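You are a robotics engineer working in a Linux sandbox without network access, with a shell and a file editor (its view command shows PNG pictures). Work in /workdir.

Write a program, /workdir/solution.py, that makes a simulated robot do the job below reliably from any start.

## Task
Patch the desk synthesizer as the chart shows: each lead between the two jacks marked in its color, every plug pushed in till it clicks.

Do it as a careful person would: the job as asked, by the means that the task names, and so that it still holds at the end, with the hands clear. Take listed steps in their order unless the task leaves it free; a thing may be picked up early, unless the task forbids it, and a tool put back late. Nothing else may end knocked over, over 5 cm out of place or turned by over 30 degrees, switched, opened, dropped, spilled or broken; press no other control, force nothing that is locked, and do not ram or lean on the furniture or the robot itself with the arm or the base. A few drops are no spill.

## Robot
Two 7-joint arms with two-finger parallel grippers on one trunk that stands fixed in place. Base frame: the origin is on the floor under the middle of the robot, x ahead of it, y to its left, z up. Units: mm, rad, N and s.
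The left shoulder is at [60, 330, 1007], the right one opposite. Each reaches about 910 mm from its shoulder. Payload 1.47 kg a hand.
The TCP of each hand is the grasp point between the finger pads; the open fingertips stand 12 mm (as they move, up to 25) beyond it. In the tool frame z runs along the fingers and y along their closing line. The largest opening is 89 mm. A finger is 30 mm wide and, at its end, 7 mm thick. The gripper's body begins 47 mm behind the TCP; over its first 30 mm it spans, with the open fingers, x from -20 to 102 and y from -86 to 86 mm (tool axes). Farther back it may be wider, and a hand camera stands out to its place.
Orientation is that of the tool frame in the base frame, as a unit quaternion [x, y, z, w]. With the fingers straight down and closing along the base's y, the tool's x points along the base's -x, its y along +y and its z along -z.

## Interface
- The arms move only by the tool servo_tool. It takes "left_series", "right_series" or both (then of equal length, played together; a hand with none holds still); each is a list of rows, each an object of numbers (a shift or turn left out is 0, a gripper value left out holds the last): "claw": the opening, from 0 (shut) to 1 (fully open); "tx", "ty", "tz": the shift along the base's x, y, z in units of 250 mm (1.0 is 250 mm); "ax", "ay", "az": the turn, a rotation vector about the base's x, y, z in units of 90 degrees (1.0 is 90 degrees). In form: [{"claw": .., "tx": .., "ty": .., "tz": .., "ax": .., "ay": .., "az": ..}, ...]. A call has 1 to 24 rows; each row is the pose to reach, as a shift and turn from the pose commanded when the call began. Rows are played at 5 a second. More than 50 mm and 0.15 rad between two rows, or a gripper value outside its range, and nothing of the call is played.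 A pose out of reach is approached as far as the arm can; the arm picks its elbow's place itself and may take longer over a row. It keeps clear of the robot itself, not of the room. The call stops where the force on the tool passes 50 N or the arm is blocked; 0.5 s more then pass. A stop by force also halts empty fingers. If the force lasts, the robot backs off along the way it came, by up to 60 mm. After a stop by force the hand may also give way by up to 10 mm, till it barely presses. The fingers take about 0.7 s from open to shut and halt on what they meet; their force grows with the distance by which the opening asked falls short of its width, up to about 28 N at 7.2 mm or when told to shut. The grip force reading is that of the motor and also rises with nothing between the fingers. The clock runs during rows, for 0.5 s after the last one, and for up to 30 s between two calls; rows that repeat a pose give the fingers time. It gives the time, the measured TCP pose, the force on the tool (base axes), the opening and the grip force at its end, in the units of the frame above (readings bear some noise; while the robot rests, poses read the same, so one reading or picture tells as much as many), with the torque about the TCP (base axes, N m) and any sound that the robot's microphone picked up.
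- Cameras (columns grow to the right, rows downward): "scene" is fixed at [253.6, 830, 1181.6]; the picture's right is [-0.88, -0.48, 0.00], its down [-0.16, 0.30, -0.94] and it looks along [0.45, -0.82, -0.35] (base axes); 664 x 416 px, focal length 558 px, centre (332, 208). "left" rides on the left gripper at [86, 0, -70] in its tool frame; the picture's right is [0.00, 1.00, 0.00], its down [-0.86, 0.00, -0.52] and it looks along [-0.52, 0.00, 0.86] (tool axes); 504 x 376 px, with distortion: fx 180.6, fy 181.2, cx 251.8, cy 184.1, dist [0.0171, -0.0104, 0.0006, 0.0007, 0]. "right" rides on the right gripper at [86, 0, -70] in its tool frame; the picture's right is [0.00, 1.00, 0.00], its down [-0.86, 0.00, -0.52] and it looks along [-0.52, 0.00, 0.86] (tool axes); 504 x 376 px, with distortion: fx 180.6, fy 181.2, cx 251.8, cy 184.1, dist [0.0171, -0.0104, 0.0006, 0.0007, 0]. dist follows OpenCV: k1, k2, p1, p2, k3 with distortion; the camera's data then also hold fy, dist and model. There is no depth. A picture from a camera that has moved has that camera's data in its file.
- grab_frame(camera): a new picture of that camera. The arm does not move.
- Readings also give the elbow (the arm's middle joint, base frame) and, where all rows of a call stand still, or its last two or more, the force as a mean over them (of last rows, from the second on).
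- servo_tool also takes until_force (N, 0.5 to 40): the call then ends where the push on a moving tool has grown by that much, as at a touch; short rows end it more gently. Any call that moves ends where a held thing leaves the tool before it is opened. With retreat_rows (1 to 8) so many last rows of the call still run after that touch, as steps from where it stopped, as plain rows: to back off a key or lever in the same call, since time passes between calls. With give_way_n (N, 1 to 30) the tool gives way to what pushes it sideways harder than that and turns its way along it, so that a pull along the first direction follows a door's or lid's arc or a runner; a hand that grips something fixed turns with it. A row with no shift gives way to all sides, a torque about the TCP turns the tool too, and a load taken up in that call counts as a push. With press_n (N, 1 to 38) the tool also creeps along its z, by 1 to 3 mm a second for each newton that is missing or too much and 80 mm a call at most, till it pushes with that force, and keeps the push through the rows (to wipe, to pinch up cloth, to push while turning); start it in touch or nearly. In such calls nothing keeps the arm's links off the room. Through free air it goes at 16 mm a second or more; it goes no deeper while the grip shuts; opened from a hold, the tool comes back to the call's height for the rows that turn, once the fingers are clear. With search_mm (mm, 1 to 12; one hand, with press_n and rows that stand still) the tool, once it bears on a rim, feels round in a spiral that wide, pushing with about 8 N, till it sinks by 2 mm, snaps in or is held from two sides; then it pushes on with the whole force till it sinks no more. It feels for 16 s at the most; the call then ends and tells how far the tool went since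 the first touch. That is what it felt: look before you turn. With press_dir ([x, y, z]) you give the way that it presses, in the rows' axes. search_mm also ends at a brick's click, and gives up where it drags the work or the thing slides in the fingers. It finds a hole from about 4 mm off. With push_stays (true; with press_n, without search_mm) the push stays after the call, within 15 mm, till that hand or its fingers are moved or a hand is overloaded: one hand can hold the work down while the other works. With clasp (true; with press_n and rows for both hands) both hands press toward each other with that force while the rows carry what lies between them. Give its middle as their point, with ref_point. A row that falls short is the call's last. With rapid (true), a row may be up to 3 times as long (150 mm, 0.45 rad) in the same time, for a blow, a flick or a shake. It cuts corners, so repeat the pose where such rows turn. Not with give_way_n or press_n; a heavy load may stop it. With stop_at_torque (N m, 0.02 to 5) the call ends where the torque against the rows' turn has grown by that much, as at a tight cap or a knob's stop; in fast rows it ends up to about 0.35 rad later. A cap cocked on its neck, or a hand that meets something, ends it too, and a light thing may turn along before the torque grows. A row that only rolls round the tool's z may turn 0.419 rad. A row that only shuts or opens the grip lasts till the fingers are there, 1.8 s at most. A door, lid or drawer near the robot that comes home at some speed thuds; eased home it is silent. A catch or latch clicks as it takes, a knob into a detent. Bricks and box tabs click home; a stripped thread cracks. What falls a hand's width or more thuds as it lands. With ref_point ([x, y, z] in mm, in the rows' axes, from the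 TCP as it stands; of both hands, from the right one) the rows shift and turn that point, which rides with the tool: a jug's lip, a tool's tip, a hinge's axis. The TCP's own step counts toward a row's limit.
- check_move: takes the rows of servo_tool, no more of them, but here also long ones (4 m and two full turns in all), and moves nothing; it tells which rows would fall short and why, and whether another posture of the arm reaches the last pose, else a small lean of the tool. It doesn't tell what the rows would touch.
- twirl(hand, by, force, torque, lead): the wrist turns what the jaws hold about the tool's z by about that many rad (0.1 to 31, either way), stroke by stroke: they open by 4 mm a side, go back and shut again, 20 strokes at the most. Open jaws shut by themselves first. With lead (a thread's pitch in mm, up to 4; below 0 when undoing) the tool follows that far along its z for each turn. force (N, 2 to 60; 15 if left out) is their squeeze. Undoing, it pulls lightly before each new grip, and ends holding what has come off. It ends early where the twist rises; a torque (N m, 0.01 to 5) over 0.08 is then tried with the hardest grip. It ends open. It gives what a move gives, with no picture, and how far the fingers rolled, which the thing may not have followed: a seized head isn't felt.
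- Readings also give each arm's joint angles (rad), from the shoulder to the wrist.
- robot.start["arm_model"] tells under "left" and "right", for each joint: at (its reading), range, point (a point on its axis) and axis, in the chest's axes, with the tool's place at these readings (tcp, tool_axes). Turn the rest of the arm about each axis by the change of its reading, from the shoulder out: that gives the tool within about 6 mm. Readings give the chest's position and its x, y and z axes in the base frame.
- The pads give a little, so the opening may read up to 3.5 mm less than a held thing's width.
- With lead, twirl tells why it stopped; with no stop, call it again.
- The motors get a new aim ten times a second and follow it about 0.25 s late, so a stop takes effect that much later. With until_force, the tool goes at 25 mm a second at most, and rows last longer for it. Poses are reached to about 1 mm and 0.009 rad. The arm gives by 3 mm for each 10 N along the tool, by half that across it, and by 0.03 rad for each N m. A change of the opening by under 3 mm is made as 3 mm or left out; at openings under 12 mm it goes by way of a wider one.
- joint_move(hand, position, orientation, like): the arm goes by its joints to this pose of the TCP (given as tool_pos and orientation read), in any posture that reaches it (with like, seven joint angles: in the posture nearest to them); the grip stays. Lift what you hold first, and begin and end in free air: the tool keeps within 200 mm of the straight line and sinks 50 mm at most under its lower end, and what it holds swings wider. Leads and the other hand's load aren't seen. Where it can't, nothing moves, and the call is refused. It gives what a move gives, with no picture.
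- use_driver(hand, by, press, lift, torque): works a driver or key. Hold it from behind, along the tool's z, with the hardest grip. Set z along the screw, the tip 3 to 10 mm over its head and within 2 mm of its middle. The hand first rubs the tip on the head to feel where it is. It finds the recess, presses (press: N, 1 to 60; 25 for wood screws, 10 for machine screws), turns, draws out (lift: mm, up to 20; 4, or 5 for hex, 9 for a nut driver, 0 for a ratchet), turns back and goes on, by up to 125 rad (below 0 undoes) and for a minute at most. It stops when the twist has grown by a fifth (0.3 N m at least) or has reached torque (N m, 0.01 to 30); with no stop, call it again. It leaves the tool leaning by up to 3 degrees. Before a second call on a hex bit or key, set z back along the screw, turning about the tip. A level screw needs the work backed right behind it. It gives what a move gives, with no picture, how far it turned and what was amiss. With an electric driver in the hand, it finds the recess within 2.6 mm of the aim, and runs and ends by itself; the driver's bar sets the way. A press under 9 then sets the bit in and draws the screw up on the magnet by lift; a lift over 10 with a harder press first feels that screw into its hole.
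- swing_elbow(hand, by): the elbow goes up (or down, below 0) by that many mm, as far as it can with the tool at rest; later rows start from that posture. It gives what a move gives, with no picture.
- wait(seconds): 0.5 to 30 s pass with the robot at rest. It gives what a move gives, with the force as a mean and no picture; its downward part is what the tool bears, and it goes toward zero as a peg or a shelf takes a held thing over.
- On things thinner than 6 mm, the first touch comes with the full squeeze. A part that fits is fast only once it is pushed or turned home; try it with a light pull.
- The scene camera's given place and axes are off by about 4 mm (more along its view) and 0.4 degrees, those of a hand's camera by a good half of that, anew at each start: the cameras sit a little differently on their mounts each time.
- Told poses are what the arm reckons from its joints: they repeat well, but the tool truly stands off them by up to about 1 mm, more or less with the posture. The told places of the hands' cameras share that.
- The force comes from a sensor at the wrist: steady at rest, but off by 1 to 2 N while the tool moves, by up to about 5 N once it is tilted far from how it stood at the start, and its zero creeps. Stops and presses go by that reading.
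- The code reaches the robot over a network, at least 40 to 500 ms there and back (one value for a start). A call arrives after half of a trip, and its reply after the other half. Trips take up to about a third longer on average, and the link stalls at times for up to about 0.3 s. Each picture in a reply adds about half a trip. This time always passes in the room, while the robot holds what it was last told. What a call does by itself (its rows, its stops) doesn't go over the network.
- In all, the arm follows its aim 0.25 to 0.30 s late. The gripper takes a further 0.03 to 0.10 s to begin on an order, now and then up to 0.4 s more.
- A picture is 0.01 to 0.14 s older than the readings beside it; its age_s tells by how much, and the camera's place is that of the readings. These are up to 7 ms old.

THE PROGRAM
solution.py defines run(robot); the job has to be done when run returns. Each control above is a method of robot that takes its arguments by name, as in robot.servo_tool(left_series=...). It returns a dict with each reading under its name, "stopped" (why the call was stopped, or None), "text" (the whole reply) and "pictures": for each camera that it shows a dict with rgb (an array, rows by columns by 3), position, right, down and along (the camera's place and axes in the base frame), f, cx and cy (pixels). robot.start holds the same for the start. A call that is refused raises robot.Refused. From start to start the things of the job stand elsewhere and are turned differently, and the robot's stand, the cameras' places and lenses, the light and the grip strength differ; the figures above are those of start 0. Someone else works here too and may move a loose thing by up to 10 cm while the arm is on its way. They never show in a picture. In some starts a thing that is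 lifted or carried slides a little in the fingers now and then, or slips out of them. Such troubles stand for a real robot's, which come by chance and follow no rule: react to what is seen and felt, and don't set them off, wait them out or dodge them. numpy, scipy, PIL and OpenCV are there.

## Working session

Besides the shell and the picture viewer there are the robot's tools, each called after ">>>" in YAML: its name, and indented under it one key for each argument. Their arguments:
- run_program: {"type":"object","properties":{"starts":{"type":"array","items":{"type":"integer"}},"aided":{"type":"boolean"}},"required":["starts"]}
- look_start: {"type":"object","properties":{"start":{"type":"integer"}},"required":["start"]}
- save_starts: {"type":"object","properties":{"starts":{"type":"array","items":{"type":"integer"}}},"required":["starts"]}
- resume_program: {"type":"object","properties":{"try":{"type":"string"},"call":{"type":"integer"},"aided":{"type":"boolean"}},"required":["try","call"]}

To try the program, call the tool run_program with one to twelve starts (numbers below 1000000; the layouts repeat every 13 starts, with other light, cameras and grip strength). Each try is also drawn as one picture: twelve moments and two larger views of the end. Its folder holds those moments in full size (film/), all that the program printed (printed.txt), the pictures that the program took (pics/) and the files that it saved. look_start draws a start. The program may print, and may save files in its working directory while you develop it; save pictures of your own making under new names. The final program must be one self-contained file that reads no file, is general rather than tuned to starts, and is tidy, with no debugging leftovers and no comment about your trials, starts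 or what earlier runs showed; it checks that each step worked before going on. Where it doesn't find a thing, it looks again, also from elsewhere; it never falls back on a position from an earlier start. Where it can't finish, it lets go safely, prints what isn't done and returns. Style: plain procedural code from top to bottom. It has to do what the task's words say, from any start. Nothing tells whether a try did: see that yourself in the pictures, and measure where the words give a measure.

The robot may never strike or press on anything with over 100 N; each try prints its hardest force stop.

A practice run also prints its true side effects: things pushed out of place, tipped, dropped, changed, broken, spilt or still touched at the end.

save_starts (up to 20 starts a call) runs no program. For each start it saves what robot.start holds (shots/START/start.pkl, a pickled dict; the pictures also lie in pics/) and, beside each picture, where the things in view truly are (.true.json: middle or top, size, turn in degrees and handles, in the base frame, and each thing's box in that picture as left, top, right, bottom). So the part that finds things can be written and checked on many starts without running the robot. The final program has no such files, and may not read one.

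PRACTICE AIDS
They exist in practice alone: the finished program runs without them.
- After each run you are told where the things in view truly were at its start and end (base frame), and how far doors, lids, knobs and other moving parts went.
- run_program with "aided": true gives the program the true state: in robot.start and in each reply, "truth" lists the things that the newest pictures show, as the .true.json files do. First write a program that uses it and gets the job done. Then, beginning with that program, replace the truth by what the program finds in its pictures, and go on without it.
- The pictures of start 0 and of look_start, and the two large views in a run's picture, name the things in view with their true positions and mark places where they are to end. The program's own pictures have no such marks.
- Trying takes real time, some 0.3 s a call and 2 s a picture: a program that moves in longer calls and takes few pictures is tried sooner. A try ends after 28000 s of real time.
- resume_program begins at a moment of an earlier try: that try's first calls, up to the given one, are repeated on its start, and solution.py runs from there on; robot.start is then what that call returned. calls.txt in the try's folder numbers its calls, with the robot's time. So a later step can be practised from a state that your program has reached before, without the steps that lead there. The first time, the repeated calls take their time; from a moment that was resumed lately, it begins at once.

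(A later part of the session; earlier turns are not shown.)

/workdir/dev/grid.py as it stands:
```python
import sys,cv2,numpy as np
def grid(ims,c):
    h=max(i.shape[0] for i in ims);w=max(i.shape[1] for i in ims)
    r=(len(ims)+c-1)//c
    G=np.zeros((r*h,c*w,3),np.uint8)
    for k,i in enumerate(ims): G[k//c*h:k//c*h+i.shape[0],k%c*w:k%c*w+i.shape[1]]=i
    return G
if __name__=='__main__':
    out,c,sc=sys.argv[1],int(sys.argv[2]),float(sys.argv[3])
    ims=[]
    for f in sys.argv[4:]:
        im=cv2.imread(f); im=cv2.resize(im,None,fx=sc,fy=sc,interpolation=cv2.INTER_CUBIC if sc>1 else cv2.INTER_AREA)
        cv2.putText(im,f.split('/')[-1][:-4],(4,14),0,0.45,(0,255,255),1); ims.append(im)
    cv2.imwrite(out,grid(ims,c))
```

```bash
cd /workdir && cat src/p2_panel.py src/p3_plug.py
```

```text
# ---------------------------------------------------------------- the panel and the chart

def design_score(view, middles, axes, knob_height):
    """How well the panel's design, with its blue and grey stripes and dark knobs, shows at each of the middles."""
    logs = cv2.GaussianBlur(np.log(view["rgb"].astype(np.float32) + 10), (0, 0), 1.0)
    blueness, lightness = logs[..., 2] - logs[..., 0], logs.mean(2)

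    def at(image, points):
        return sample(image, view, middles[:, None] + points @ axes)

    borders = grid(MODULES[:4] + 34, [-68, -30, 10, 45], [0])
    steps = (at(blueness, borders + [7, 0, 0]) - at(blueness, borders - [7, 0, 0])) * np.repeat([1, -1, 1, -1], 4)
    dark = np.minimum(at(lightness, KNOBS + [22, 0, 0]), at(lightness, KNOBS - [22, 0, 0])) - at(lightness, KNOBS + [0, 0, knob_height])
    return np.clip(steps / 0.2, -1, 1).mean(1) + np.clip(dark / 0.7, -0.3, 1).mean(1)


def search_design(view, middles, axes_at, knob_height):
    """The middle and azimuth at which the design shows best, or None."""
    best, best_score = None, 1.2
    for azimuth in np.radians(np.arange(-40, 41, 4)):
        scores = design_score(view, middles, axes_at(azimuth), knob_height)
        if scores.max() > best_score:
            best, best_score = np.append(middles[scores.argmax()], azimuth), scores.max()
    LOG('design', best, float(best_score))  #DBG
    return best


def hole_map(view, panel, step=0.5):
    """The panel seen from straight above, with high values at small dark spots; also its points."""
    across, back = np.arange(-190, 190, step), np.arange(-105, 105, step)
    points = on_panel(panel, grid(across, back, [0])).reshape(len(across), len(back), 3)
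    light = np.log(sample(view["rgb"].astype(np.float32).mean(2), view, points) + 15)
    light = cv2.GaussianBlur(light, (0, 0), 0.7 / step)
    ring = [np.roll(light, np.round(3.3 / step * heading(angle)[:2]).astype(int), (0, 1)) for angle in np.arange(12) * np.pi / 6]
    return np.min(ring, 0) - light, light, points


def find_holes(view, panel):
    """The places, at the panel's height, of the small dark spots in a view: jacks, screws and some strays."""
    depth, light, points = hole_map(view, panel)
    peaks = (depth == cv2.dilate(depth, np.ones((9, 9)))) & (depth > 0.15)
    holes = []
    for i, j in np.argwhere(peaks[5:-5, 5:-5]):
        window = np.s_[i:i + 11, j:j + 11]
        level = np.exp(light[i + 5, j + 5]) * (0.3 + 0.7 * np.exp(depth[i + 5, j + 5]))
        weight = np.clip(level - np.exp(light[window]), 0, None) * (np.hypot(*np.ogrid[-5:6, -5:6]) < 4.5)
        holes.append(np.tensordot(weight, points[window], 2) / weight.sum())
    return np.array(holes).reshape(-1, 3)


def match_marks(view, panel, reach):
    """The jacks and screws that show within reach of where they are expected: their numbers and pixels."""
    holes = find_holes(view, panel)
    if not len(holes):
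        return np.zeros(0, int), np.zeros((0, 2))
    flat = (holes - panel[:3]) @ board_axes(panel[3])[:2].T
    best, best_votes = None, -1
    for spin, scale in itertools.product(np.linspace(-1, 1, 9) * reach / 200, 1 + np.linspace(-1, 1, 5) * reach / 300):
        gaps = flat - scale * (MARKS @ turn(spin * UP))[:, None, :2]
        for shift in gaps[np.linalg.norm(gaps, axis=2) < reach]:
            misses = np.linalg.norm(gaps - shift, axis=2)
            votes = np.clip(1 - (misses.min(1) / 2.5) ** 2, 0, 1).sum()
            if votes > best_votes:
                best, best_votes = misses, votes
    if best is None:
        return np.zeros(0, int), np.zeros((0, 2))
    numbers = np.flatnonzero(best.min(1) < 2.5)
    return numbers, project(view, holes[best.argmin(1)[numbers]])


def fit_panel(views, panel, reach, play):
    """Fit the panel's place and both cameras' mounting errors to the marks in the views.

    play scales how far the cameras may sit from where the views have them.
    Gives the panel, the errors by hand and the count of marks that agree."""
    matches = [match_marks(view, panel, reach) for view in views]
    spread = play * np.array([2, 2, 4, 0.005, 0.005, 0.005] * 2)

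    def misses(x):
        errors = {"left": x[4:10], "right": x[10:]}
        return np.vstack([project(remounted(view, errors[view["hand"]]), on_panel(x[:4], MARKS[numbers])) - pixels
                          for view, (numbers, pixels) in zip(views, matches)])

    def residuals(x):
        return np.r_[misses(x).ravel() / 0.5, x[4:] / spread, (x[:4] - panel) / [20, 20, 5 * play ** 2, 0.1]]

    x = least_squares(residuals, np.r_[panel, np.zeros(12)], loss="soft_l1", x_scale=np.r_[1, 1, 1, 0.01, spread]).x
    LOG('panel', x[:3], np.degrees(x[3]), x[4:7], np.degrees(x[7:10]), x[10:13], np.degrees(x[13:]), [len(n) for n, _ in matches], float(np.median(np.linalg.norm(misses(x), axis=1))) if len(misses(x)) else 0)  #DBG
    return x[:4], {"left": x[4:10], "right": x[10:]}, int(np.sum(np.linalg.norm(misses(x), axis=1) < 1.5))


def search_panel(view):
    middles = grid(np.arange(560, 880, 5), np.arange(-260, 261, 5), [TABLE_HEIGHT + PANEL_RISE])
    return search_design(view, middles, board_axes, 10)


def read_chart(view, table):
    """The two jacks marked in each colour, and the chart's place; None where it can't be read."""
    middles = grid(np.arange(800, 1150, 7), np.arange(-300, 301, 6), [table + CHART_RISE])
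    found = search_design(view, middles, lambda azimuth: CHART_SCALE * board_axes(azimuth, np.pi / 2 - CHART_LEAN), 0)
    if found is None:
        return None
    maps = np.dstack([dot_map(view, colour) for colour in HUES])
    disc = np.array([4 * heading(angle) for angle in np.arange(6) * np.pi / 3] + [np.zeros(3)])
    best, best_score = None, -1
    for change in grid(np.arange(-12, 13, 4), np.arange(-6, 7, 3), np.arange(-9, 10, 3), np.radians([-4, -2, 0, 2, 4])):
        chart = np.append(found + change, CHART_LEAN)
        marks = sample(maps, view, on_chart(chart, JACKS[:, None] + disc)).mean(1)
        score = np.sort(marks, 0)[-2:].sum()
        if score > best_score:
            best, best_score = (chart, marks), score
    chart, marks = best
    order = np.argsort(-marks, 0)
    ranked = np.take_along_axis(marks, order, 0)
    LOG('chart', chart, ranked[:3])  #DBG
    if np.any(ranked[1] < ranked[2] + 0.25) or len(set(order[:2].ravel())) < 2 * len(HUES):
        return None
    return {colour: sorted(order[:2, k], key=lambda jack: JACKS[jack, 0]) for k, colour in enumerate(HUES)}, chart


def dot_map(view, colour):
    """For each pixel, how well it matches a colour as printed on the chart."""
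    hue, saturation, _ = hsv(view)
    gaps = np.array([abs((hue - middle + 180) % 360 - 180) for middle in (358, 24, 49, 125, 217, 275)])
    return (gaps.argmin(0) == list(HUES).index(colour)) * ramp(saturation, 0.22, 0.42)


# ---------------------------------------------------------------- plugs

def plug_scores(views, maps, middles, axis):
    """How well a plug with this axis shows at each of the middles: body and cable coloured, flanks and front not."""
    body = [(s, t) for s in (-12, -5, 1, 7) for t in (-3.5, 0, 3.5)]
    flanks = [(s, t) for s in (-12, -3, 7) for t in (-9.5, 9.5)]
    front, neck, tail = [(19, -3), (19, 3), (25, 0)], [(-25, -7), (-25, 7)], [(-22, 0), (-28, 0), (-34, 0)]
    parts = ((body, 0.8), (flanks, -0.6), (front, -0.4), (neck, -0.25), (tail, 0.2))
    spots = np.vstack([part for part, _ in parts])
    weights = np.concatenate([np.full(len(part), weight / len(part)) for part, weight in parts])
    scores = []
    for view, image in zip(views, maps):
        sideways = unit(np.cross(axis, middles - view["position"]))
        scores.append(sample(image, view, middles[:, None] + spots[:, :1] * axis + spots[:, 1:] * sideways[:, None]) @ weights)
    return (np.mean(scores, 0) + np.min(scores, 0)) / 2


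def find_plugs(views, colour, middles, axes):
    """The plugs of a colour that show in all views at one of the middles, best first, each as (middle, axis, score)."""
    maps = [colour_map(view, colour) for view in views]
    for view, image in zip(views, maps):
        if len(middles):
            middles = middles[sample(cv2.blur(image, (4, 4)), view, middles) > 0.55]
    if not len(middles):
        return []
    middles = middles[::1 + len(middles) // 6000]
    scores = np.array([plug_scores(views, maps, middles, axis) for axis in axes])
    plugs = []
    while len(plugs) < 2 and scores.max() > 0.45:
        i, j = np.unravel_index(scores.argmax(), scores.shape)
        plugs.append((middles[j], axes[i], scores[i, j]))
        scores[:, np.linalg.norm(middles - middles[j], axis=1) < 22] = 0
    return plugs


def rod_cover(view, directions, middle, axis, start, end, radius, softness):
    """How far, from 0 to 1, each ray of a camera is covered by a rod along the axis."""
    offset = view["position"] - middle
    cosine = directions @ axis
    sine = np.sqrt(np.maximum(1 - cosine ** 2, 1e-4))
    miss = abs(np.cross(directions, axis) @ offset) / sine
    nearest = (offset @ axis - cosine * (directions @ offset)) / sine ** 2
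    bulge = np.sqrt(np.maximum(radius ** 2 - miss ** 2, 0.25)) * abs(cosine)
    edges = np.array([radius - miss, (nearest - start) * sine + bulge, (end - nearest) * sine + bulge])
    return np.prod(0.5 + 0.5 * np.tanh(edges / softness), 0)


def pixels_around(view, points, margin):
    """The picture's pixels that lie within a margin of the points' outline."""
    mask = np.zeros(view["rgb"].shape[:2], np.uint8)
    outline = cv2.convexHull(np.clip(project(view, points), -999, 999).round().astype(np.int32))
    cv2.fillConvexPoly(mask, outline, 1)
    cv2.polylines(mask, [outline], True, 1, 2 * int(margin))
    return np.argwhere(mask)[:, ::-1]


def fit_plug(views, colour, middle, axis, height=None):
    """Fit a plug's outline to the views. With a height, the plug lies level at it. Gives middle, axis and misfit."""
    patches = []
    for view in views:
        pixel_size = np.linalg.norm(middle - view["position"]) / view["f"]
        pixels = pixels_around(view, middle + np.outer([-18, 12], axis), 12 / pixel_size)
        if len(pixels):
            patches.append((view, rays(view, pixels), colour_map(view, colour)[pixels[:, 1], pixels[:, 0]], pixel_size))
    free = np.ones(3) if height is None else np.array([1.0, 1.0, 0.0])

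    def pose(x):
        return middle + x[:3] * free, unit(axis + x[3:6] * free / 30)

    def residuals(x):
        errors = []
        for view, directions, seen, pixel_size in patches:
            rods = ((BODY_BACK - x[6], BODY_FRONT + x[6], BODY_RADIUS + x[6]), (SLEEVE_END, 0, 3.4 + x[6]), (-45, 0, 2 + x[6]))
            cover = np.max([rod_cover(view, directions, *pose(x), *rod, pixel_size) for rod in rods], 0)
            errors.append((cover - seen) * pixel_size)
        return np.concatenate(errors + [x * 0.05])

    x = least_squares(residuals, np.zeros(7), loss="soft_l1", f_scale=0.3, max_nfev=30).x
    return *pose(x), np.sum(residuals(x) ** 2) / (312 * len(patches))


LEVEL_AXES = np.array([heading(angle) for angle in np.radians(np.arange(0, 360, 10))])
HANGING_AXES = unit(grid(np.arange(-0.75, 0.8, 0.25), np.arange(-0.75, 0.8, 0.25), [-1]))


def on_open_table(view, points):
    """Which of the points are neither under nor behind the synthesizer or the chart in a view."""
    panel, chart = state["panel"], state["chart"]
    sight = view["position"] - points
    hidden = np.zeros(len(points), bool)
    for height in np.linspace(0, PANEL_RISE - BODY_RADIUS + 2, 4):
        passing = (points + sight * height / sight[:, 2:] - panel[:3]) @ board_axes(panel[3]).T
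        hidden |= np.all(abs(passing[:, :2]) < [190, 88], 1)
    board = board_axes(chart[3], np.pi / 2 - chart[4])
    start, way = (points - chart[:3]) @ board.T, sight @ board.T
    crossing = start[:, 0] - way[:, 0] * start[:, 2] / way[:, 2]
    return ~hidden & ((start[:, 2] > 0) | (abs(crossing) > 215))


def lying_plugs(view, colour):
    """The plugs of a colour that lie on the table in a view, each as (middle, axis, misfit)."""
    height = state["panel"][2] - PANEL_RISE + BODY_RADIUS
    middles = grid(np.arange(470, 1000, 2), np.arange(-720, 721, 2), [height])
    found = find_plugs([view], colour, middles[on_open_table(view, middles)], LEVEL_AXES)
    plugs = [fit_plug([view], colour, middle, axis, height) for middle, axis, _ in found]
    LOG('lying', colour, [(m.round(1).tolist(), round(float(np.degrees(np.arctan2(a[1], a[0])))), round(float(e), 2), round(float(f[2]), 2)) for (m, a, e), f in zip(plugs, found)])  #DBG
    return plugs


def cable_holds(view, colour, spots):
    """Where among the spots a lead's cable lies free on the table: middles, directions and how good each is to pinch."""
    own = colour_map(sharpened(view), colour)
    leads = ramp(np.max([colour_map(view, any_colour) for any_colour in HUES], 0), 0.5, 0.9)
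    spots = spots[(sample(own, view, spots) > 0.4) & on_open_table(view, spots)]
    if not len(spots):
        return spots, spots, np.zeros(0)

    def mean(image, axis, lengths, widths):
        offsets = grid(lengths, widths) @ [axis, np.cross(UP, axis)]
        return sample(image, view, spots[:, None] + offsets).mean(1)

    axes = np.array([heading(angle) for angle in np.radians(np.arange(-90, 90, 5))])
    along = np.arange(-20, 21, 4)
    lines = np.array([mean(own, axis, along, [-1, 0, 1]) - mean(own, axis, along, [-4.5, 4.5]) for axis in axes])
    crowds = np.array([mean(leads, axis, along, [-18, -14, -10, -7, 7, 10, 14, 18]) for axis in axes])
    best = lines.argmax(0), np.arange(len(spots))
    return spots, axes[best[0]], lines[best] - 4 * crowds[best]


def hanging_plug(views, colour, near, span):
    """The lowest plug of a colour that hangs within span of a place in the views, as (middle, axis, misfit), or None."""
    middles = near + grid(*[np.arange(-reach, reach + 1, 3) for reach in span])
    plugs = [fit_plug(views, colour, middle, axis) for middle, axis, _ in find_plugs(views, colour, middles, HANGING_AXES)]
    LOG('hanging', colour, *[x for plug in plugs for x in plug])  #DBG
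    return min((plug for plug in plugs if plug[2] < 0.45), key=lambda plug: plug[0][2] + 200 * plug[2], default=None)
```

```bash
cd /workdir && cat src/p4_move.py src/p5_job.py
```

```text
# ---------------------------------------------------------------- the robot

class Spy:  #DBG
    def __init__(self, robot): self.robot = robot  #DBG
    def __getattr__(self, name): return getattr(self.robot, name)  #DBG
    def grab_frame(self, camera):  #DBG
        reply = self.robot.grab_frame(camera=camera); state['truth'] = reply.get('truth'); return reply  #DBG
#DBG
#DBG
# Joint angles with the elbow up and the hand bent up from the forearm, or down from it.
WRIST_RAISED = [0, 0.5, 0, 2.6, 0, -1.3, 0]
WRIST_LOWERED = [0, 0.6, 0, 1.8, 0, 0.8, 0]
ARM_REACH, HAND_LENGTH = 632.0, 258.0


def call(control, **arguments):
    before = {h: opening(h) for h in SIDE}  #DBG
    state["reading"] = getattr(state["robot"], control)(**arguments)
    for h in state["held"]:  #DBG
        if abs(before[h] - opening(h)) > 1.2: LOG('   opening', h, before[h], opening(h))  #DBG
    if state["reading"]["stopped"] or state["reading"].get("heard"):  #DBG
        LOG('   !', control, state["reading"]["stopped"], state["reading"].get("heard"))  #DBG
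    return state["reading"]


def pose(hand):
    reading = state["reading"]
    return np.array(reading[hand + "_tool_pos"], float), Rotation.from_quat(reading[hand + "_orientation"]).as_matrix()


def force(hand):
    return np.array(state["reading"][hand + "_contact_force"], float)


def opening(hand):
    return state["reading"][hand + "_opening"]


def look(hand, tag=''):
    """A picture from a hand's camera, with the camera where it truly sits as far as that is known."""
    picture = state["robot"].grab_frame(camera=hand)["pictures"][hand]
    picture = dict(picture, truth=state.pop('truth', None))  #DBG
    view = dict(picture, hand=hand, position=np.array(picture["position"], float),
                axes=np.array([picture["right"], picture["down"], picture["along"]], float))
    state['n'] = state.get('n', 0) + 1  #DBG
    pickle.dump(dict(remounted(view, state["mounts"][hand]), poses={h: pose(h) for h in SIDE}, st={k: v for k, v in state.items() if k not in ('robot', 'reading')}, opening={h: opening(h) for h in SIDE}), open('%03d_%s_%s.pkl' % (state['n'], hand[0], tag), 'wb'))  #DBG
    LOG('look', state['n'], hand, tag)  #DBG
    return remounted(view, state["mounts"][hand])


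def row(shift, spin=np.zeros(3)):
    return dict(zip(("tx", "ty", "tz", "ax", "ay", "az"), map(float, np.r_[shift / 250, spin / (np.pi / 2)])))


def step_to(hand, position, axes):
    """The shift and the rotation vector that take a hand to a pose."""
    here, now = pose(hand)
    return position - here, Rotation.from_matrix(axes @ now.T).as_rotvec()


def move(targets, speed=200.0, width=None, **options):
    """Take the hands in straight lines to their (position, axes), easing in and out. Gives why it stopped, or None."""
    steps = {hand: step_to(hand, *target) for hand, target in targets.items()}
    length = max(max(np.linalg.norm(shift) / (speed / 5), np.linalg.norm(spin) / 0.13) for shift, spin in steps.values())
    count = int(np.ceil(1.5 * length)) + 1
    shares = np.linspace(0, 1, count + 1)
    shares = shares ** 2 * (3 - 2 * shares)
    for first in range(0, count, 24):
        series = {hand + "_series": [row(shift * share, spin * share) for share in shares[first + 1:first + 25] - shares[first]]
                  for hand, (shift, spin) in steps.items()}
        if width is not None:
            for rows in series.values():
                rows[0]["claw"] = width / 89
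        if call("servo_tool", **series, **options)["stopped"]:
            break
    return state["reading"]["stopped"]


def go(targets, speed=200.0, width=None):
    """Move through free air, and make sure that the hands have arrived."""
    for _ in range(2):
        move(targets, speed, width)
        misses = [step_to(hand, *target) for hand, target in targets.items()]
        if all(np.linalg.norm(shift) < 8 and np.linalg.norm(spin) < 0.08 for shift, spin in misses):
            return
        LOG('short', misses, [state["reading"][h + "_joint angles"] for h in targets])  #DBG
    raise Trouble("a hand could not get to its place")


def set_fingers(hand, width):
    call("servo_tool", **{hand + "_series": [{"claw": width / 89}]})


def holds_plug(hand):
    return 8.0 < opening(hand) < 14.5


def rest_pose(hand):
    return np.array([540.0, 300.0 * SIDE[hand], 980.0]), tilted(-0.6 * SIDE[hand], LEVEL_TILT)


def take_posture(hand, position, axes, like):
    """Bring an empty hand to a pose, with its wrist bent the way it is in the posture like."""
    joints = state["reading"][hand + "_joint angles"]
    if joints[5] * like[5] < 0 or abs(joints[4]) > 1.4:
        call("joint_move", hand=hand, position=position.tolist(), like=like, orientation=Rotation.from_matrix(axes).as_quat().tolist())
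    else:
        go({hand: (position, axes)}, speed=240)
    LOG('posture', hand, state["reading"][hand + "_joint angles"], state["reading"][hand + "_elbow"])  #DBG


def rest(hand):
    """Bring an empty hand to its side, elbow and wrist raised: from there the level hand reaches the whole panel."""
    take_posture(hand, *rest_pose(hand), WRIST_RAISED)
    if state["reading"][hand + "_elbow"][2] < 1200:
        call("swing_elbow", hand=hand, by=150)
        LOG('elbow', hand, state["reading"][hand + "_joint angles"], state["reading"][hand + "_elbow"])  #DBG
# ---------------------------------------------------------------- the steps of the job

# Where a plug's middle is held for inserting it: ahead of the TCP and below it.
GRIP_AHEAD, GRIP_BELOW = 10.0, 15.0
INWARD = 0.9


def survey():
    """Find the panel, learn how the cameras sit on their mounts, and read the chart."""
    for hand in SIDE:
        rest(hand)
    go({"left": (np.array([640.0, 20.0, 920.0]), tilted(np.radians(-28), np.radians(62)))})
    views = [look("left", 'sv')]
    panel = search_panel(views[0])
    panel, _, _ = fit_panel(views, panel, 10, 1.0)
    for hand, side in SIDE.items():
        for outward, back, up, swing, tilt in ((0, -20, 90, -25, 55), (110, -20, 50, 10, 55), (-50, -80, 55, -35, 75), (70, -70, 45, -15, 72), (50, -60, 115, -10, 85)):
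            go({hand: (on_panel(panel, [-side * outward, back, up]), tilted(panel[3] + np.radians(side * swing), np.radians(tilt)))})
            views.append(look(hand, 'sv'))
            LOG(state["reading"][hand + "_joint angles"])  #DBG
        rest(hand)
    state["panel"], state["mounts"], _ = fit_panel(views, panel, 8, 1.0)
    for view in (views[5], views[-1]):
        reading = read_chart(remounted(view, state["mounts"][view["hand"]]), state["panel"][2] - PANEL_RISE)
        if reading:
            patch, state["chart"] = reading
            return patch
    raise Trouble("the chart could not be read")


def table_height():
    return state["panel"][2] - PANEL_RISE


def pinching_pose(spot, direction, tilt):
    """The pose in which the fingertips stand on the table on both sides of a cable."""
    axes = tilted(np.arctan2(direction[1], direction[0]), tilt)
    return np.append(spot[:2], table_height()) - 5 * direction - axes @ [-15, 0, 25], axes


def gap_to_case(points):
    """How far the points lie from the synthesizer, seen from above."""
    flat = (points - state["panel"][:3]) @ board_axes(state["panel"][3])[:2].T
    return np.linalg.norm(np.maximum(abs(flat) - [189, 87], 0), axis=-1)


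def choose_hold(view, colour):
    """The best place to pinch a lead, with its direction and the tool's tilt: in reach, free, and a hand's width from a plug."""
    plugs = np.array([plug[0] for plug in lying_plugs(view, colour)])
    spots, directions, merits = cable_holds(view, colour, grid(np.arange(500, 900, 2), np.arange(-720, 721, 2), [table_height() + 2]))
    outward = spots + 60 * UP - [60, 330 * SIDE[view["hand"]], 1007]
    directions = directions * np.sign(np.sum(directions * outward, 1))[:, None]
    tilts = np.full(len(spots), 2.0)
    for tilt in np.radians(np.arange(40, 3, -4)):
        wrists = outward + (HAND_LENGTH + 25) * (np.cos(tilt) * UP - np.sin(tilt) * directions)
        tilts[np.linalg.norm(wrists, axis=1) < ARM_REACH] = tilt
    to_plug = np.linalg.norm(spots[:, None] - plugs, axis=2).min(1)
    merits = merits - 2 * ramp(to_plug, 75, 45) - 2 * ramp(to_plug, 90, 290) - 2 * ramp(gap_to_case(spots), 50, 20) - tilts ** 2
    best = merits.argmax()
    LOG('hold', spots[best], directions[best], merits[best], to_plug[best], gap_to_case(spots[best]), np.degrees(tilts[best]))  #DBG
    return spots[best], directions[best], tilts[best]


def lift_lead(hand, colour):
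    """Take a lead off the table by its cable."""
    take_posture(hand, np.array([620.0, 350.0 * SIDE[hand], 950.0]), tilted(0, np.radians(35)), WRIST_LOWERED)
    set_fingers(hand, 89)
    spot, direction, tilt = choose_hold(look(hand, 'table_' + colour), colour)
    position, axes = pinching_pose(spot, direction, tilt)
    go({hand: (position + 80 * UP, axes)}, width=24)
    go({hand: (position + 30 * UP, axes)})
    view = look(hand, 'near_' + colour)
    spots, directions, merits = cable_holds(view, colour, spot + grid(np.arange(-12, 13), np.arange(-12, 13), [0]))
    best = np.argmax(merits - abs((spots - spot) @ direction) / 100)
    LOG('near', np.degrees(tilt), spots[best], directions[best], merits[best])  #DBG
    position, axes = pinching_pose(spots[best], directions[best] * np.sign(directions[best] @ direction), tilt)
    go({hand: (position + 7 * UP, axes)}, width=16)
    move({hand: (position - 4 * UP, axes)}, until_force=2)
    LOG('touch', pose(hand)[0] - position, force(hand))  #DBG
    set_fingers(hand, 0)
    LOG('picked', opening(hand), pose(hand)[0] - position, force(hand))  #DBG
    go({hand: (position + [-15, 0, 110], axes)}, speed=120)
    LOG('picked', opening(hand), state["reading"][hand + "_joint angles"])  #DBG


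def catching_pose(middle, axis, azimuth):
    """The pose in which the fingers take a hanging plug, level enough for the camera to pass its cable."""
    lean = np.cross(-UP, axis)
    leaning = turn(lean * np.arcsin(np.linalg.norm(lean)) / max(np.linalg.norm(lean), 1e-9))
    tilt = WORK_TILT + np.clip(-axis @ heading(azimuth), 0, 0.1)
    return middle + leaning @ (GRIP_BELOW * UP - GRIP_AHEAD * heading(azimuth)), leaning @ tilted(azimuth, tilt)


def watch(hand, place, azimuth, distance, tag=''):
    """A picture of a place from the given side, with the TCP that far from it."""
    go({hand: (place - distance * heading(azimuth) + (10 + 0.25 * distance) * UP, tilted(azimuth, LEVEL_TILT))}, width=70)
    return look(hand, tag)


def catch(hand, colour, place, azimuth):
    """Take the plug that hangs near a place."""
    for swing in (0.3, 0.45, 0.2):
        views = [watch(hand, place, azimuth + way * swing, 130, 'far_' + colour) for way in (1, -1)]
        plug = hanging_plug(views, colour, place, (80, 80, 110))
        if plug:
            break
        call("wait", seconds=2)
    else:
        raise Trouble("no hanging plug is to be seen")
    for _ in range(3):
        views = [watch(hand, plug[0], azimuth + swing, 65, 'close_' + colour) for swing in (-0.4, 0.4, 0)]
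        plug = hanging_plug(views, colour, plug[0], (24, 24, 15))
        if plug is None:
            raise Trouble("the hanging plug is lost from sight")
        if plug[2] < 0.13:
            break
    position, axes = catching_pose(*plug[:2], azimuth)
    go({hand: (position - 45 * heading(azimuth), axes)}, width=30)
    go({hand: (position, axes)}, speed=100)
    set_fingers(hand, 0)
    position, axes = pose(hand)
    middle, axis = (plug[0] - position) @ axes, plug[1] @ axes
    LOG('caught', opening(hand), middle, axis)  #DBG
    if not holds_plug(hand):
        raise Trouble("the fingers missed the plug")
    state["held"][hand] = middle * [1, 0, 1], unit(axis * [1, 0, 1])
    look(hand, 'held_' + colour)  #DBG


def facing(hand, tilt=LEVEL_TILT):
    """Tool axes with which a hand points inward, at the other one."""
    return tilted(-SIDE[hand] * INWARD, tilt)


def take_both_plugs(hand, colour):
    """With the lead hanging from one hand, get one plug into each hand, pin down."""
    other, side = OTHER[hand], SIDE[hand]
    top = np.array([640.0, 60.0 * side, 1240.0])
    axes = tilted(-side * 0.3, LIFT_TILT)
    go({hand: (np.array([650.0, pose(hand)[0][1], 1000.0]), axes)}, speed=150)
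    go({hand: (np.array([640.0, pose(hand)[0][1], 1240.0]), axes)}, speed=200)
    go({hand: (top, axes)}, speed=150)
    catch(other, colour, top - [25, 0, 260], side * INWARD)
    low = pose(other)[0]
    length = top[2] - low[2]
    LOG('length', length)  #DBG
    upper = np.array([600.0, -20.0 * side, 1230.0])
    ahead = heading(side * 1.1)
    middle = (low + upper) / 2
    go({hand: (middle + length * (0.6 * ahead + 0.55 * UP), axes), other: (middle, facing(other, 1.5))}, speed=150)
    go({hand: (upper + length * (0.65 * ahead - 0.35 * UP), axes), other: (upper, facing(other, 1.5))}, speed=150)
    set_fingers(hand, 40)
    go({hand: (pose(hand)[0] - 110 * heading(-side * 0.6) + 30 * UP, axes)}, speed=120)
    rest(hand)
    catch(hand, colour, upper + 45 * ahead - 280 * UP, -side * INWARD)
    low = pose(hand)[0]
    LOG('length', upper[2] - low[2])  #DBG
    middle = np.array([610.0, 0.0, 1080.0])
    for rise in np.radians([60, 30, 0]):
        half = 132 * np.array([0, side * np.cos(rise), -np.sin(rise)])
        go({hand: (middle + half, facing(hand, 1.35)), other: (middle - half, facing(other, 1.35))}, speed=150)
    LOG([state["reading"][h + "_joint angles"] for h in SIDE])  #DBG
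    look(hand, 'both_' + colour)  #DBG
    look(other, 'both_' + colour)  #DBG


def plug_pose(hand, tip, azimuth):
    """The pose in which a hand holds its plug upright with the pin's tip at a place."""
    middle, axis = state["held"][hand]
    axes = tilted(azimuth, np.arctan2(-axis[0], axis[2]))
    return tip + PIN_TIP * UP - axes @ middle, axes


def work_azimuth(hand, jack):
    return state["panel"][3] * 0.5 - SIDE[hand] * np.radians(15)


def push_home(hand, seat):
    """Push the plug straight down its jack till it clicks, giving way to side forces."""
    free, axes = state["free"], pose(hand)[1]
    for _ in range(16):
        load = force(hand) - free
        spin = step_to(hand, pose(hand)[0], axes)[1]
        shift = np.array([0.2 * load[0], 0.2 * load[1], -3.5])
        reading = call("servo_tool", **{hand + "_series": [row(shift / 2, spin / 2), row(shift, spin)]})
        LOG('push', pose(hand)[0] - seat, force(hand) - free, np.degrees(step_to(hand, pose(hand)[0], axes)[1]))  #DBG
        if reading.get("heard") or force(hand)[2] - free[2] > 40:
            break
    for _ in range(5):
        load = force(hand) - free
        if np.linalg.norm(load) < 4:
            break
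        call("servo_tool", **{hand + "_series": [row(load * [0.2, 0.2, 0.5])]})
        LOG('ease', pose(hand)[0] - seat, force(hand) - free)  #DBG


def insert(hand, jack, colour):
    """Set the held plug into a jack, push it home and let it go."""
    azimuth = work_azimuth(hand, jack)
    hole = on_panel(state["panel"], JACKS[jack])
    go({hand: plug_pose(hand, hole + 50 * UP, azimuth)}, speed=150)
    if not holds_plug(hand):
        raise Trouble("the plug has slipped out")
    go({hand: plug_pose(hand, hole + 12 * UP, azimuth)}, speed=100)
    view = look(hand, 'hover_' + colour)
    if OTHER[hand] in state["held"]: look(OTHER[hand], 'side_' + colour)  #DBG
    panel, errors, count = fit_panel([view], state["panel"], 5, 0.2)
    hole = on_panel(panel, JACKS[jack])
    LOG(state['reading'][hand + '_joint angles'])  #DBG
    LOG('hole', hole, hole - on_panel(state["panel"], JACKS[jack]), count)  #DBG
    for _ in range(2):
        move({hand: plug_pose(hand, hole + 3 * UP, azimuth)})
    call("wait", seconds=0.5)
    state["free"] = force(hand)
    seat = plug_pose(hand, hole - 15 * UP, azimuth)
    LOG('over', pose(hand)[0] - seat[0])  #DBG
    move({hand: plug_pose(hand, hole - 8 * UP, azimuth)}, speed=20, until_force=6)
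    LOG('down', pose(hand)[0] - seat[0], force(hand) - state["free"])  #DBG
    if pose(hand)[0][2] - seat[0][2] > 12.5:
        call("servo_tool", **{hand + "_series": [{}] * 10}, press_n=9, search_mm=5, press_dir=[0, 0, -1])
        LOG('search', pose(hand)[0] - seat[0], force(hand) - state["free"], state["reading"]["text"][:0])  #DBG
    push_home(hand, seat[0])
    del state["held"][hand]
    set_fingers(hand, 20)
    position, axes = pose(hand)
    go({hand: (position - 45 * heading(azimuth) + 8 * UP, axes)}, speed=100)
    look(hand, 'done_' + colour)  #DBG
    go({hand: (position - 110 * heading(azimuth) + 100 * UP, axes)})


def patch_lead(colour, jacks, hand):
    lift_lead(hand, colour)
    take_both_plugs(hand, colour)
    jack_of = dict(zip(SIDE, jacks))
    first = min(SIDE, key=lambda h: -JACKS[jack_of[h], 1])
    second = OTHER[first]
    near, far = JACKS[jack_of[first]], JACKS[jack_of[second]]
    for height in (190, 70):
        waiting = on_panel(state["panel"], [near[0] - 190 * SIDE[second], 20, max(height, 120)])
        go({first: plug_pose(first, on_panel(state["panel"], near + height * UP), work_azimuth(first, jack_of[first])),
            second: plug_pose(second, waiting, -SIDE[second] * INWARD)}, speed=150)
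    insert(first, jack_of[first], colour)
    rest(first)
    for height in (120, 55):
        go({second: plug_pose(second, on_panel(state["panel"], [far[0], 45, height]), work_azimuth(second, jack_of[second]))}, speed=150)
    insert(second, jack_of[second], colour)
    rest(second)


def run(robot):
    state.update(robot=robot, reading=robot.start, mounts={hand: np.zeros(6) for hand in SIDE}, held={})
    state["robot"] = Spy(robot)  #DBG
    patch = survey()
    for colour, hand in (("blue", "right"), ("green", "left"), ("red", "left"), ("yellow", "right"), ("purple", "right"), ("orange", "left")):
        try:
            patch_lead(colour, patch[colour], hand)
        except Exception as why:
            LOG('TROUBLE', colour, repr(why), opening('left'), opening('right'))
            state["held"] = {}
            for h in SIDE:
                look(h, 'trouble')
                set_fingers(h, 30)
            for h in SIDE:
                move({h: (pose(h)[0] - 80 * pose(h)[1][:, 2] + 30 * UP, pose(h)[1])})
                rest(h)
                look(h, 'after')
```

```bash
cd /workdir && ls runs | tail -30 && ls runs/025_start4 | head -20 && ls runs/025_start4/film && cat dev/lib.py dev/pick.py dev/ins.py dev/resume.py dev/build.sh
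```

```text
007_start8
007_start9
008_start0
009_start0
010_start0
011_start0
012_start0
013_start0
014_start0
015_start0
016_start0
017_start0
018_start0
019_start0
020_start0
021_start0
022_start0
023_start0
024_start0
025_start1
025_start2
025_start3
025_start4
025_start5
025_start6
025_start7
025_start8
026_start8
027_start8
028_start0
001_l_sv.pkl
002_l_sv.pkl
003_l_sv.pkl
004_l_sv.pkl
005_l_sv.pkl
006_l_sv.pkl
007_r_sv.pkl
008_r_sv.pkl
009_r_sv.pkl
010_r_sv.pkl
011_r_sv.pkl
012_r_table_blue.pkl
013_r_near_blue.pkl
014_l_far_blue.pkl
015_l_far_blue.pkl
016_l_close_blue.pkl
017_l_close_blue.pkl
018_l_close_blue.pkl
019_l_held_blue.pkl
020_r_far_blue.pkl
00_0s.png
01_37s.png
02_79s.png
03_106s.png
04_149s.png
05_207s.png
06_289s.png
07_401s.png
08_555s.png
09_651s.png
10_763s.png
11_864s.png
import glob,pickle,sys,os
import numpy as np,cv2
sys.path.insert(0,'/workdir/dev')
from grid import grid as mosaic
src=''.join(open(f).read() for f in sorted(glob.glob('/workdir/src/p*.py')))
exec(compile(src,'/tmp/src_all.py','exec')); open('/tmp/src_all.py','w').write(src)
np.set_printoptions(precision=2,suppress=True,linewidth=220)
def LOG(*a): print(*[np.round(x,2).tolist() if isinstance(x,(np.ndarray,float)) else x for x in a])
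def sv(st,name):
    p=pickle.load(open(f'/workdir/sv/{st}/{name}.pkl','rb'))['pic']
    return dict(p,axes=np.array([p['right'],p['down'],p['along']],float),position=np.array(p['position'],float),hand=name[:-1])
def ld(f): return pickle.load(open(f,'rb'))
def draw_plug(im,v,m,a,col=(255,255,255),sc=1):
    n=unit(np.cross(a,m-v['position']))
    P=np.array([m+s*a+t*n for s,t in((-15.5,-6),(10.5,-6),(10.5,0),(25.5,0),(10.5,0),(10.5,6),(-15.5,6))])
    cv2.polylines(im,[(((project(v,P)+0.5)*sc-0.5)*16).astype(np.int32)],True,col,1,cv2.LINE_AA,4)
# usage: pick.py cols scale run:start:n[,n..] ...   -> v/a.png
import sys,glob,pickle,cv2
sys.path.insert(0,'/workdir/dev')
from grid import grid
c=int(sys.argv[1]); sc=float(sys.argv[2]); ims=[]
for a in sys.argv[3:]:
    r,s,ns=a.split(':'); d=f'/workdir/runs/{int(r):03d}_start{s}'
    for t in ns.split(','):
        if t.isdigit(): fs=glob.glob(f'{d}/{int(t):03d}_*.pkl')
        elif '-' in t: x,y=map(int,t.split('-')); fs=[f for n in range(x,y+1) for f in glob.glob(f'{d}/{n:03d}_*.pkl')]
        else: fs=sorted(glob.glob(f'{d}/*{t}*.pkl'))
        for f in fs:
            im=pickle.load(open(f,'rb'))['rgb'][:345,:,::-1].copy(); im=cv2.resize(im,None,fx=sc,fy=sc,interpolation=cv2.INTER_CUBIC if sc>1 else cv2.INTER_AREA)
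            cv2.putText(im,s+':'+f.split('/')[-1][:-4],(4,14),0,0.5,(0,255,255),1); ims.append(im)
cv2.imwrite('/workdir/v/a.png',grid(ims,c))
# usage: ins.py runprefix : one line per insertion
import sys,glob,pickle,re,numpy as np
np.set_printoptions(precision=1,suppress=True)
only='bad' in sys.argv
for d in sorted(glob.glob('/workdir/runs/'+sys.argv[1]+'*')):
    cur=None; out=[]
    for l in open(d+'/log.txt'):
        w=l.split()
        if w[1]=='look' and len(w)>4 and w[4].startswith('hover_'):
            v=pickle.load(open(glob.glob(f'{d}/{int(w[2]):03d}_*.pkl')[0],'rb')); h=w[3]; c=w[4][6:]; p,R=v['poses'][h]; m,a=v['st']['held'][h]
            T=[t for t in v.get('truth') or [] if t['name']==c+' plug']; e=''; bad=False
            if T:
                t=min(T,key=lambda t:np.linalg.norm(t['centre']-p)); err=(t['centre']-p)@R-m; e=f'err {err} tilt {t.get("tilt")}'; bad=np.linalg.norm(err)>2.2
            cur=dict(s=f'{d.split("start")[1]:>2} #{w[2]:>3} {c:6} {h[0]} {e}',snap=False,push='',bad=bad); out.append(cur)
        elif cur is not None:
            nums=[float(x) for x in re.findall(r'-?\d+\.?\d*',l[7:])]
            if w[1]=='hole': cur['s']+=f' n{int(nums[-1])}'
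            if w[1]=='down': cur['s']+=f' down {nums[2]:.0f}'
            if w[1]=='search': cur['s']+=f' SEARCH {np.array(nums[:3])}'; cur['bad']=True
            if w[1]=='push': cur['push']=f' end {np.array(nums[:3])} F{nums[5]:.0f}'
            if 'snap' in l: cur['snap']=True
    for c in out:
        if not only or c['bad'] or not c['snap']: print(c['s']+c['push'],'' if c['snap'] else 'NOSNAP')
    print(d.split('/')[-1],len(out),'insertions')
# usage: resume.py runprefix pklnumber experiment.py  -> writes solution.py, prints the call to resume from
import sys,glob,pickle,numpy as np,re
d=sorted(glob.glob('/workdir/runs/'+sys.argv[1]+'*'))[-1]; n=int(sys.argv[2])
v=pickle.load(open(glob.glob(f'{d}/{n:03d}_*.pkl')[0],'rb')); st=v['st']
if 'mounts' not in st: st['mounts']={'left':np.r_[0.38,-1.55,2.52,np.radians([-0.12,-0.24,0.34])],'right':np.r_[-0.83,1.4,4.24,np.radians([-0.01,0.07,0.1])]}
calls=[l.split()[0] for l in open(d+'/calls.txt') if 'grab_frame' in l]
src=''.join(open(f).read() for f in sorted(glob.glob('/workdir/src/p*.py')))
st['n']=n
open('/workdir/solution.py','w').write(src+'\nSAVED=pickle.loads(%r)\n'%pickle.dumps(st)+open(sys.argv[3]).read())
print(d.split('/')[-1],calls[n-1])
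cd /workdir; cat src/p*.py > solution.py; python -c "import ast;ast.parse(open('solution.py').read())"
```

View /workdir/start0/pics/000_scene.png

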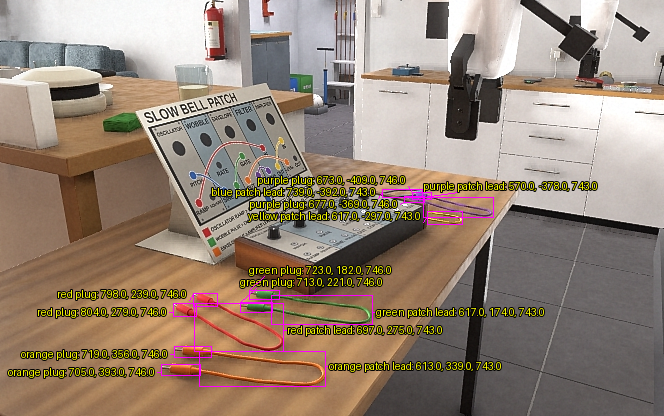

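```bash
cd /workdir && python dev/pick.py 4 0.9 25:4:done && python dev/ins.py 025 | head -80
```

```text
 1 # 28 blue   l err [ 0.4 -0.3 -1.6] tilt 0 n11 down 10 end [ 0.3 -0.2 -0.6] F14 
 1 # 31 blue   r err [ 1.1  0.  -0.4] tilt 1 n11 down 10 end [ 0.3  0.4 -1. ] F18 
 1 # 49 green  r err [-0.8  0.5  0.9] tilt 1 n5 down 8 end [-1.2 -0.3  1.7] F10 
 1 # 52 green  l err [ 0.3 -0.8 -0.5] tilt 0 n12 down 10 end [ 0.7 -0.4  0. ] F19 
 1 # 70 red    r err [-0.8  0.3  0.1] tilt 1 n5 down 14 SEARCH [-1.2  0.1  8.2] end [-1.2  0.5  1.1] F22 
 1 # 73 red    l err [ 0.3 -0.1 -1.2] tilt 0 n10 down 10 end [ 0.9 -0.4 -0.4] F15 
 1 # 91 yellow r err [0.3 0.5 0.8] tilt 1 n6 down 10 end [-0.2  0.4 -0. ] F15 
 1 # 94 yellow l err [-0.5 -0.9 -2.5] tilt 4 n5 down 14 SEARCH [ 3.4 -0.8  6.7] end [ 2.5 -0.9 -0.2] F24 
 1 #112 purple l  n7 down 9 end [ 1.1 -0.   0.5] F11 
 1 #115 purple r  n9 down 9 end [ 0.1 -0.   0.5] F10 
025_start1 10 insertions
 2 # 28 blue   l err [ 1.  -0.  -0.6] tilt 2 n12 down 10 end [ 1.   0.3 -0.5] F17 
 2 # 31 blue   r err [ 1.3 -0.1 -0.2] tilt 3 n9 down 10 end [-0.   1.  -0.7] F21 
 2 # 51 green  r err [ 1.2 -0.2 -0.3] tilt 0 n7 down 9 end [ 0.2  1.  -0.4] F10 
 2 # 54 green  l err [ 0.  -0.5 -0.4] tilt 2 n15 down 10 end [ 2.3  0.1 -1.7] F42 
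 2 # 72 red    r err [2.1 0.7 0.3] tilt 1 n6 down 9 end [-0.1  0.7 -1.2] F9 
 2 # 75 red    l err [-1.2 -0.3 -0.8] tilt 1 n10 down 10 end [ 1.  -0.1  1.5] F11 
 2 #105 purple l  n10 down 8 end [0.3 0.6 0.3] F9 
 2 #108 purple r  n9 down 9 end [ 1.1  1.3 -0.6] F10 
 2 #126 orange l err [-0.2 -0.8 -0.1] tilt 2 n11 down 10 end [ 1.6  0.5 -4.3] F44 NOSNAP
 2 #129 orange r err [ 1.   0.4 -0.1] tilt 0 n6 down 11 end [0.4 1.1 0.4] F10 
025_start2 10 insertions
 3 # 28 blue   l err [ 0.8  1.3 -1.2] tilt 1 n11 down 9 end [ 0.5  1.  -0.9] F17 
 3 # 31 blue   r err [ 1.1 -0.1 -0.7] tilt 1 n9 down 10 end [ 0.8  0.8 -3.8] F43 NOSNAP
 3 # 78 yellow r err [0.3 0.2 1.4] tilt 2 n2 down 14 SEARCH [-5.4  1.6 14.2] end [-2.6  3.1 -3.7] F43 NOSNAP
 3 #101 purple l  n3 down 13 SEARCH [-5.   2.1 12.9] end [-0.3  1.  -5.2] F40 NOSNAP
 3 #104 purple r  n5 down 14 SEARCH [-5.4  2.6 14.1] end [-0.7  3.7 -4.3] F40 NOSNAP
 3 #122 orange l err [-0.7  0.7 -1.2] tilt 1 n4 down 7 end [-1.4 -3.6 -1.7] F40 NOSNAP
 3 #125 orange r err [-1.5 -0.1  1.6] tilt 1 n3 down 16 SEARCH [-5.   3.4 15.6] end [ 2.  5. -4.] F43 NOSNAP
025_start3 7 insertions
 4 # 30 blue   l err [ 0.9  0.4 -0.5] tilt 0 n12 down 9 end [ 0.7 -0.3 -0.5] F9 
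 4 # 33 blue   r err [ 1.  -0.  -0.5] tilt 1 n11 down 8 end [ 0.1  0.2 -0.9] F9 
 4 # 51 green  r err [ 0.6  0.  -0.1] tilt 1 n9 down 9 end [-0.1  0.3  0.1] F14 
 4 # 54 green  l err [ 0.  -0.3 -1.5] tilt 1 n14 down 9 end [ 1.8 -0.8 -1.6] F32 
 4 # 72 red    r err [ 0.4  0.2 -1. ] tilt 1 n8 down 9 end [ 0.4  0.1 -0.4] F13 
 4 # 75 red    l err [ 0.2  0.2 -0.6] tilt 1 n10 down 10 end [ 0.5  0.2 -0.7] F20 
 4 # 99 yellow r err [ 1.7  0.2 -1. ] tilt 3 n9 down 9 end [ 1.3  0.1 -1.5] F17 
 4 #102 yellow l err [ 0.8 -1.1 -1.3] tilt 2 n6 down 10 end [ 1.4 -0.5 -1.4] F20 
 4 #120 purple l  n8 down 9 end [0.4 0.2 0.5] F14 
 4 #123 purple r  n6 down 11 end [ 1.7  0.4 -1.2] F44 NOSNAP
 4 #141 orange l err [ 1.4 -0.4 -1.8] tilt 1 n9 down 9 end [ 1.1 -0.5 -0.5] F9 
 4 #144 orange r err [ 0.1 -0.  -1.9] tilt 2 n6 down 10 end [1.6 0.  0. ] F12 
025_start4 12 insertions
 5 # 28 blue   l err [ 1.2 -0.6 -1. ] tilt 2 n7 down 9 end [ 1.4 -0.8 -1.3] F11 
 5 # 31 blue   r err [ 0.5  1.2 -0.3] tilt 2 n9 down 10 end [ 0.5  0.8 -0.7] F18 
 5 # 49 green  r err [ 1.7  1.7 -0.9] tilt 0 n6 down 9 end [ 0.6  0.8 -1.3] F15 
 5 # 52 green  l err [-0.3 -0.9 -0.3] tilt 2 n14 down 10 end [ 0.7 -0.7 -0.5] F19 
 5 # 70 red    r err [-0.1  1.7 -0.2] tilt 2 n5 down 8 end [-0.6  0.8  0.5] F10 
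 5 # 73 red    l err [ 1.2 -0.1  0.1] tilt 2 n13 down 8 end [ 0.5 -0.6  0.5] F11 
 5 #125 orange l err [ 1.6 -0.  -0.7] tilt 2 n12 down 9 end [ 1.1 -0.4 -0.6] F12 
 5 #128 orange r err [0.4 0.8 0.4] tilt 0 n8 down 10 end [-0.7  1.1  1.3] F17 
025_start5 8 insertions
 6 # 28 blue   l err [1.1 0.3 0.3] tilt 0 n10 down 10 end [0.1 1.2 0.6] F18 
 6 # 31 blue   r err [ 1.2 -0.1 -1.1] tilt 5 n8 down 14 SEARCH [3.  0.8 8.9] end [ 0.4  0.5 -4.9] F24 
 6 # 49 green  r err [ 0.9  0.  -1.5] tilt 1 n7 down 13 SEARCH [0.1 0.3 5. ] end [-0.1  0.6  0.3] F18 
 6 # 52 green  l err [ 0.2  0.3 -0.8] tilt 0 n17 down 10 end [0.3 1.5 0.8] F11 
 6 # 70 red    r err [ 0.8 -0.  -0.4] tilt 2 n8 down 12 end [-0.4  1.   0.1] F16 
 6 # 73 red    l err [-0.8 -0.2  0.6] tilt 1 n10 down 16 SEARCH [-0.7  1.5  8.7] end [-0.5  1.5  2.5] F20 
 6 #108 purple l  n10 down 10 end [ 0.4  1.3 -0.1] F20 
 6 #111 purple r  n11 down 8 end [ 0.8  1.1 -2.9] F12 
 6 #129 orange l err [-0.1  0.4 -0.7] tilt 0 n11 down 12 end [0.9 1.  1.9] F35 
 6 #132 orange r err [ 0.   0.5 -0.2] tilt 1 n10 down 10 end [0.1 0.5 1.1] F12 
025_start6 10 insertions
 7 # 28 blue   l err [ 1.6 -0.5 -1.3] tilt 2 n11 down 12 end [ 6.2 -1.7 -4.1] F45 NOSNAP
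 7 # 31 blue   r err [ 0.2 -0.   0.7] tilt 0 n12 down 10 end [-0.2 -0.1  0.1] F16 
 7 # 60 red    r err [-0.3 -0.1  0.6] tilt 1 n10 down 9 end [0.2 0.5 0.7] F11 
 7 # 63 red    l err [ 3.3 -0.1 -4. ] tilt 1 n15 down 11 end [ 5.2 -0.5 -4.7] F42 NOSNAP
 7 # 81 yellow r err [ 1.3  0.2 -0.7] tilt 1 n11 down 10 end [ 0.  -0.  -0.5] F18 
 7 # 84 yellow l err [ 1.  -0.5 -1.8] tilt 3 n7 down 11 end [ 2.5 -0.3 -0.8] F12 
025_start7 6 insertions
 8 # 28 blue   l err [ 0.3  0.2 -0.3] tilt 1 n9 down 9 end [ 0.2  0.2 -1.2] F16 
 8 # 31 blue   r err [-0.3  0.4  1.7] tilt 2 n8 down 12 end [-0.8 -0.   0.2] F20 
 8 # 49 green  r err [-0.   0.   0.4] tilt 0 n3 down 14 SEARCH [-5.   3.5 13.5] end [-0.8  4.5 -5.1] F42 NOSNAP
 8 # 52 green  l err [-0.1 -0.2 -0.9] tilt 0 n2 down 14 SEARCH [-3.3  0.2 -0.6] end [-2.6  0.1 -5.3] F42 NOSNAP
 8 # 70 red    r err [-0.5  0.3  1.6] tilt 1 n2 down 14 SEARCH [-5.2  2.4 13.5] end [ 1.   3.4 -7. ] F45 NOSNAP
 8 # 73 red    l err [-1.2  0.  -0.1] tilt 1 n1 down 8 end [ -7.8   2.5 -41. ] F14 NOSNAP
 8 # 91 yellow r err [1.3 0.5 0. ] tilt 1 n3 down 12 end [ 5.2  0.6 -4.8] F45 NOSNAP
 8 # 94 yellow l err [-0.6 -0.5  0.9] tilt 2 n1 down 14 SEARCH [-5.5  1.3 14.3] end [-3.4  0.1 -2.2] F14 NOSNAP
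 8 #112 purple l  n3 down 14 SEARCH [-5.3  1.2 13.4] end [-3.8  1.1 -1.2] F44 NOSNAP
 8 #115 purple r  n3 down 13 SEARCH [-5.4  3.8 13. ] end [-2.5  4.2 -5.7] F43 NOSNAP
```

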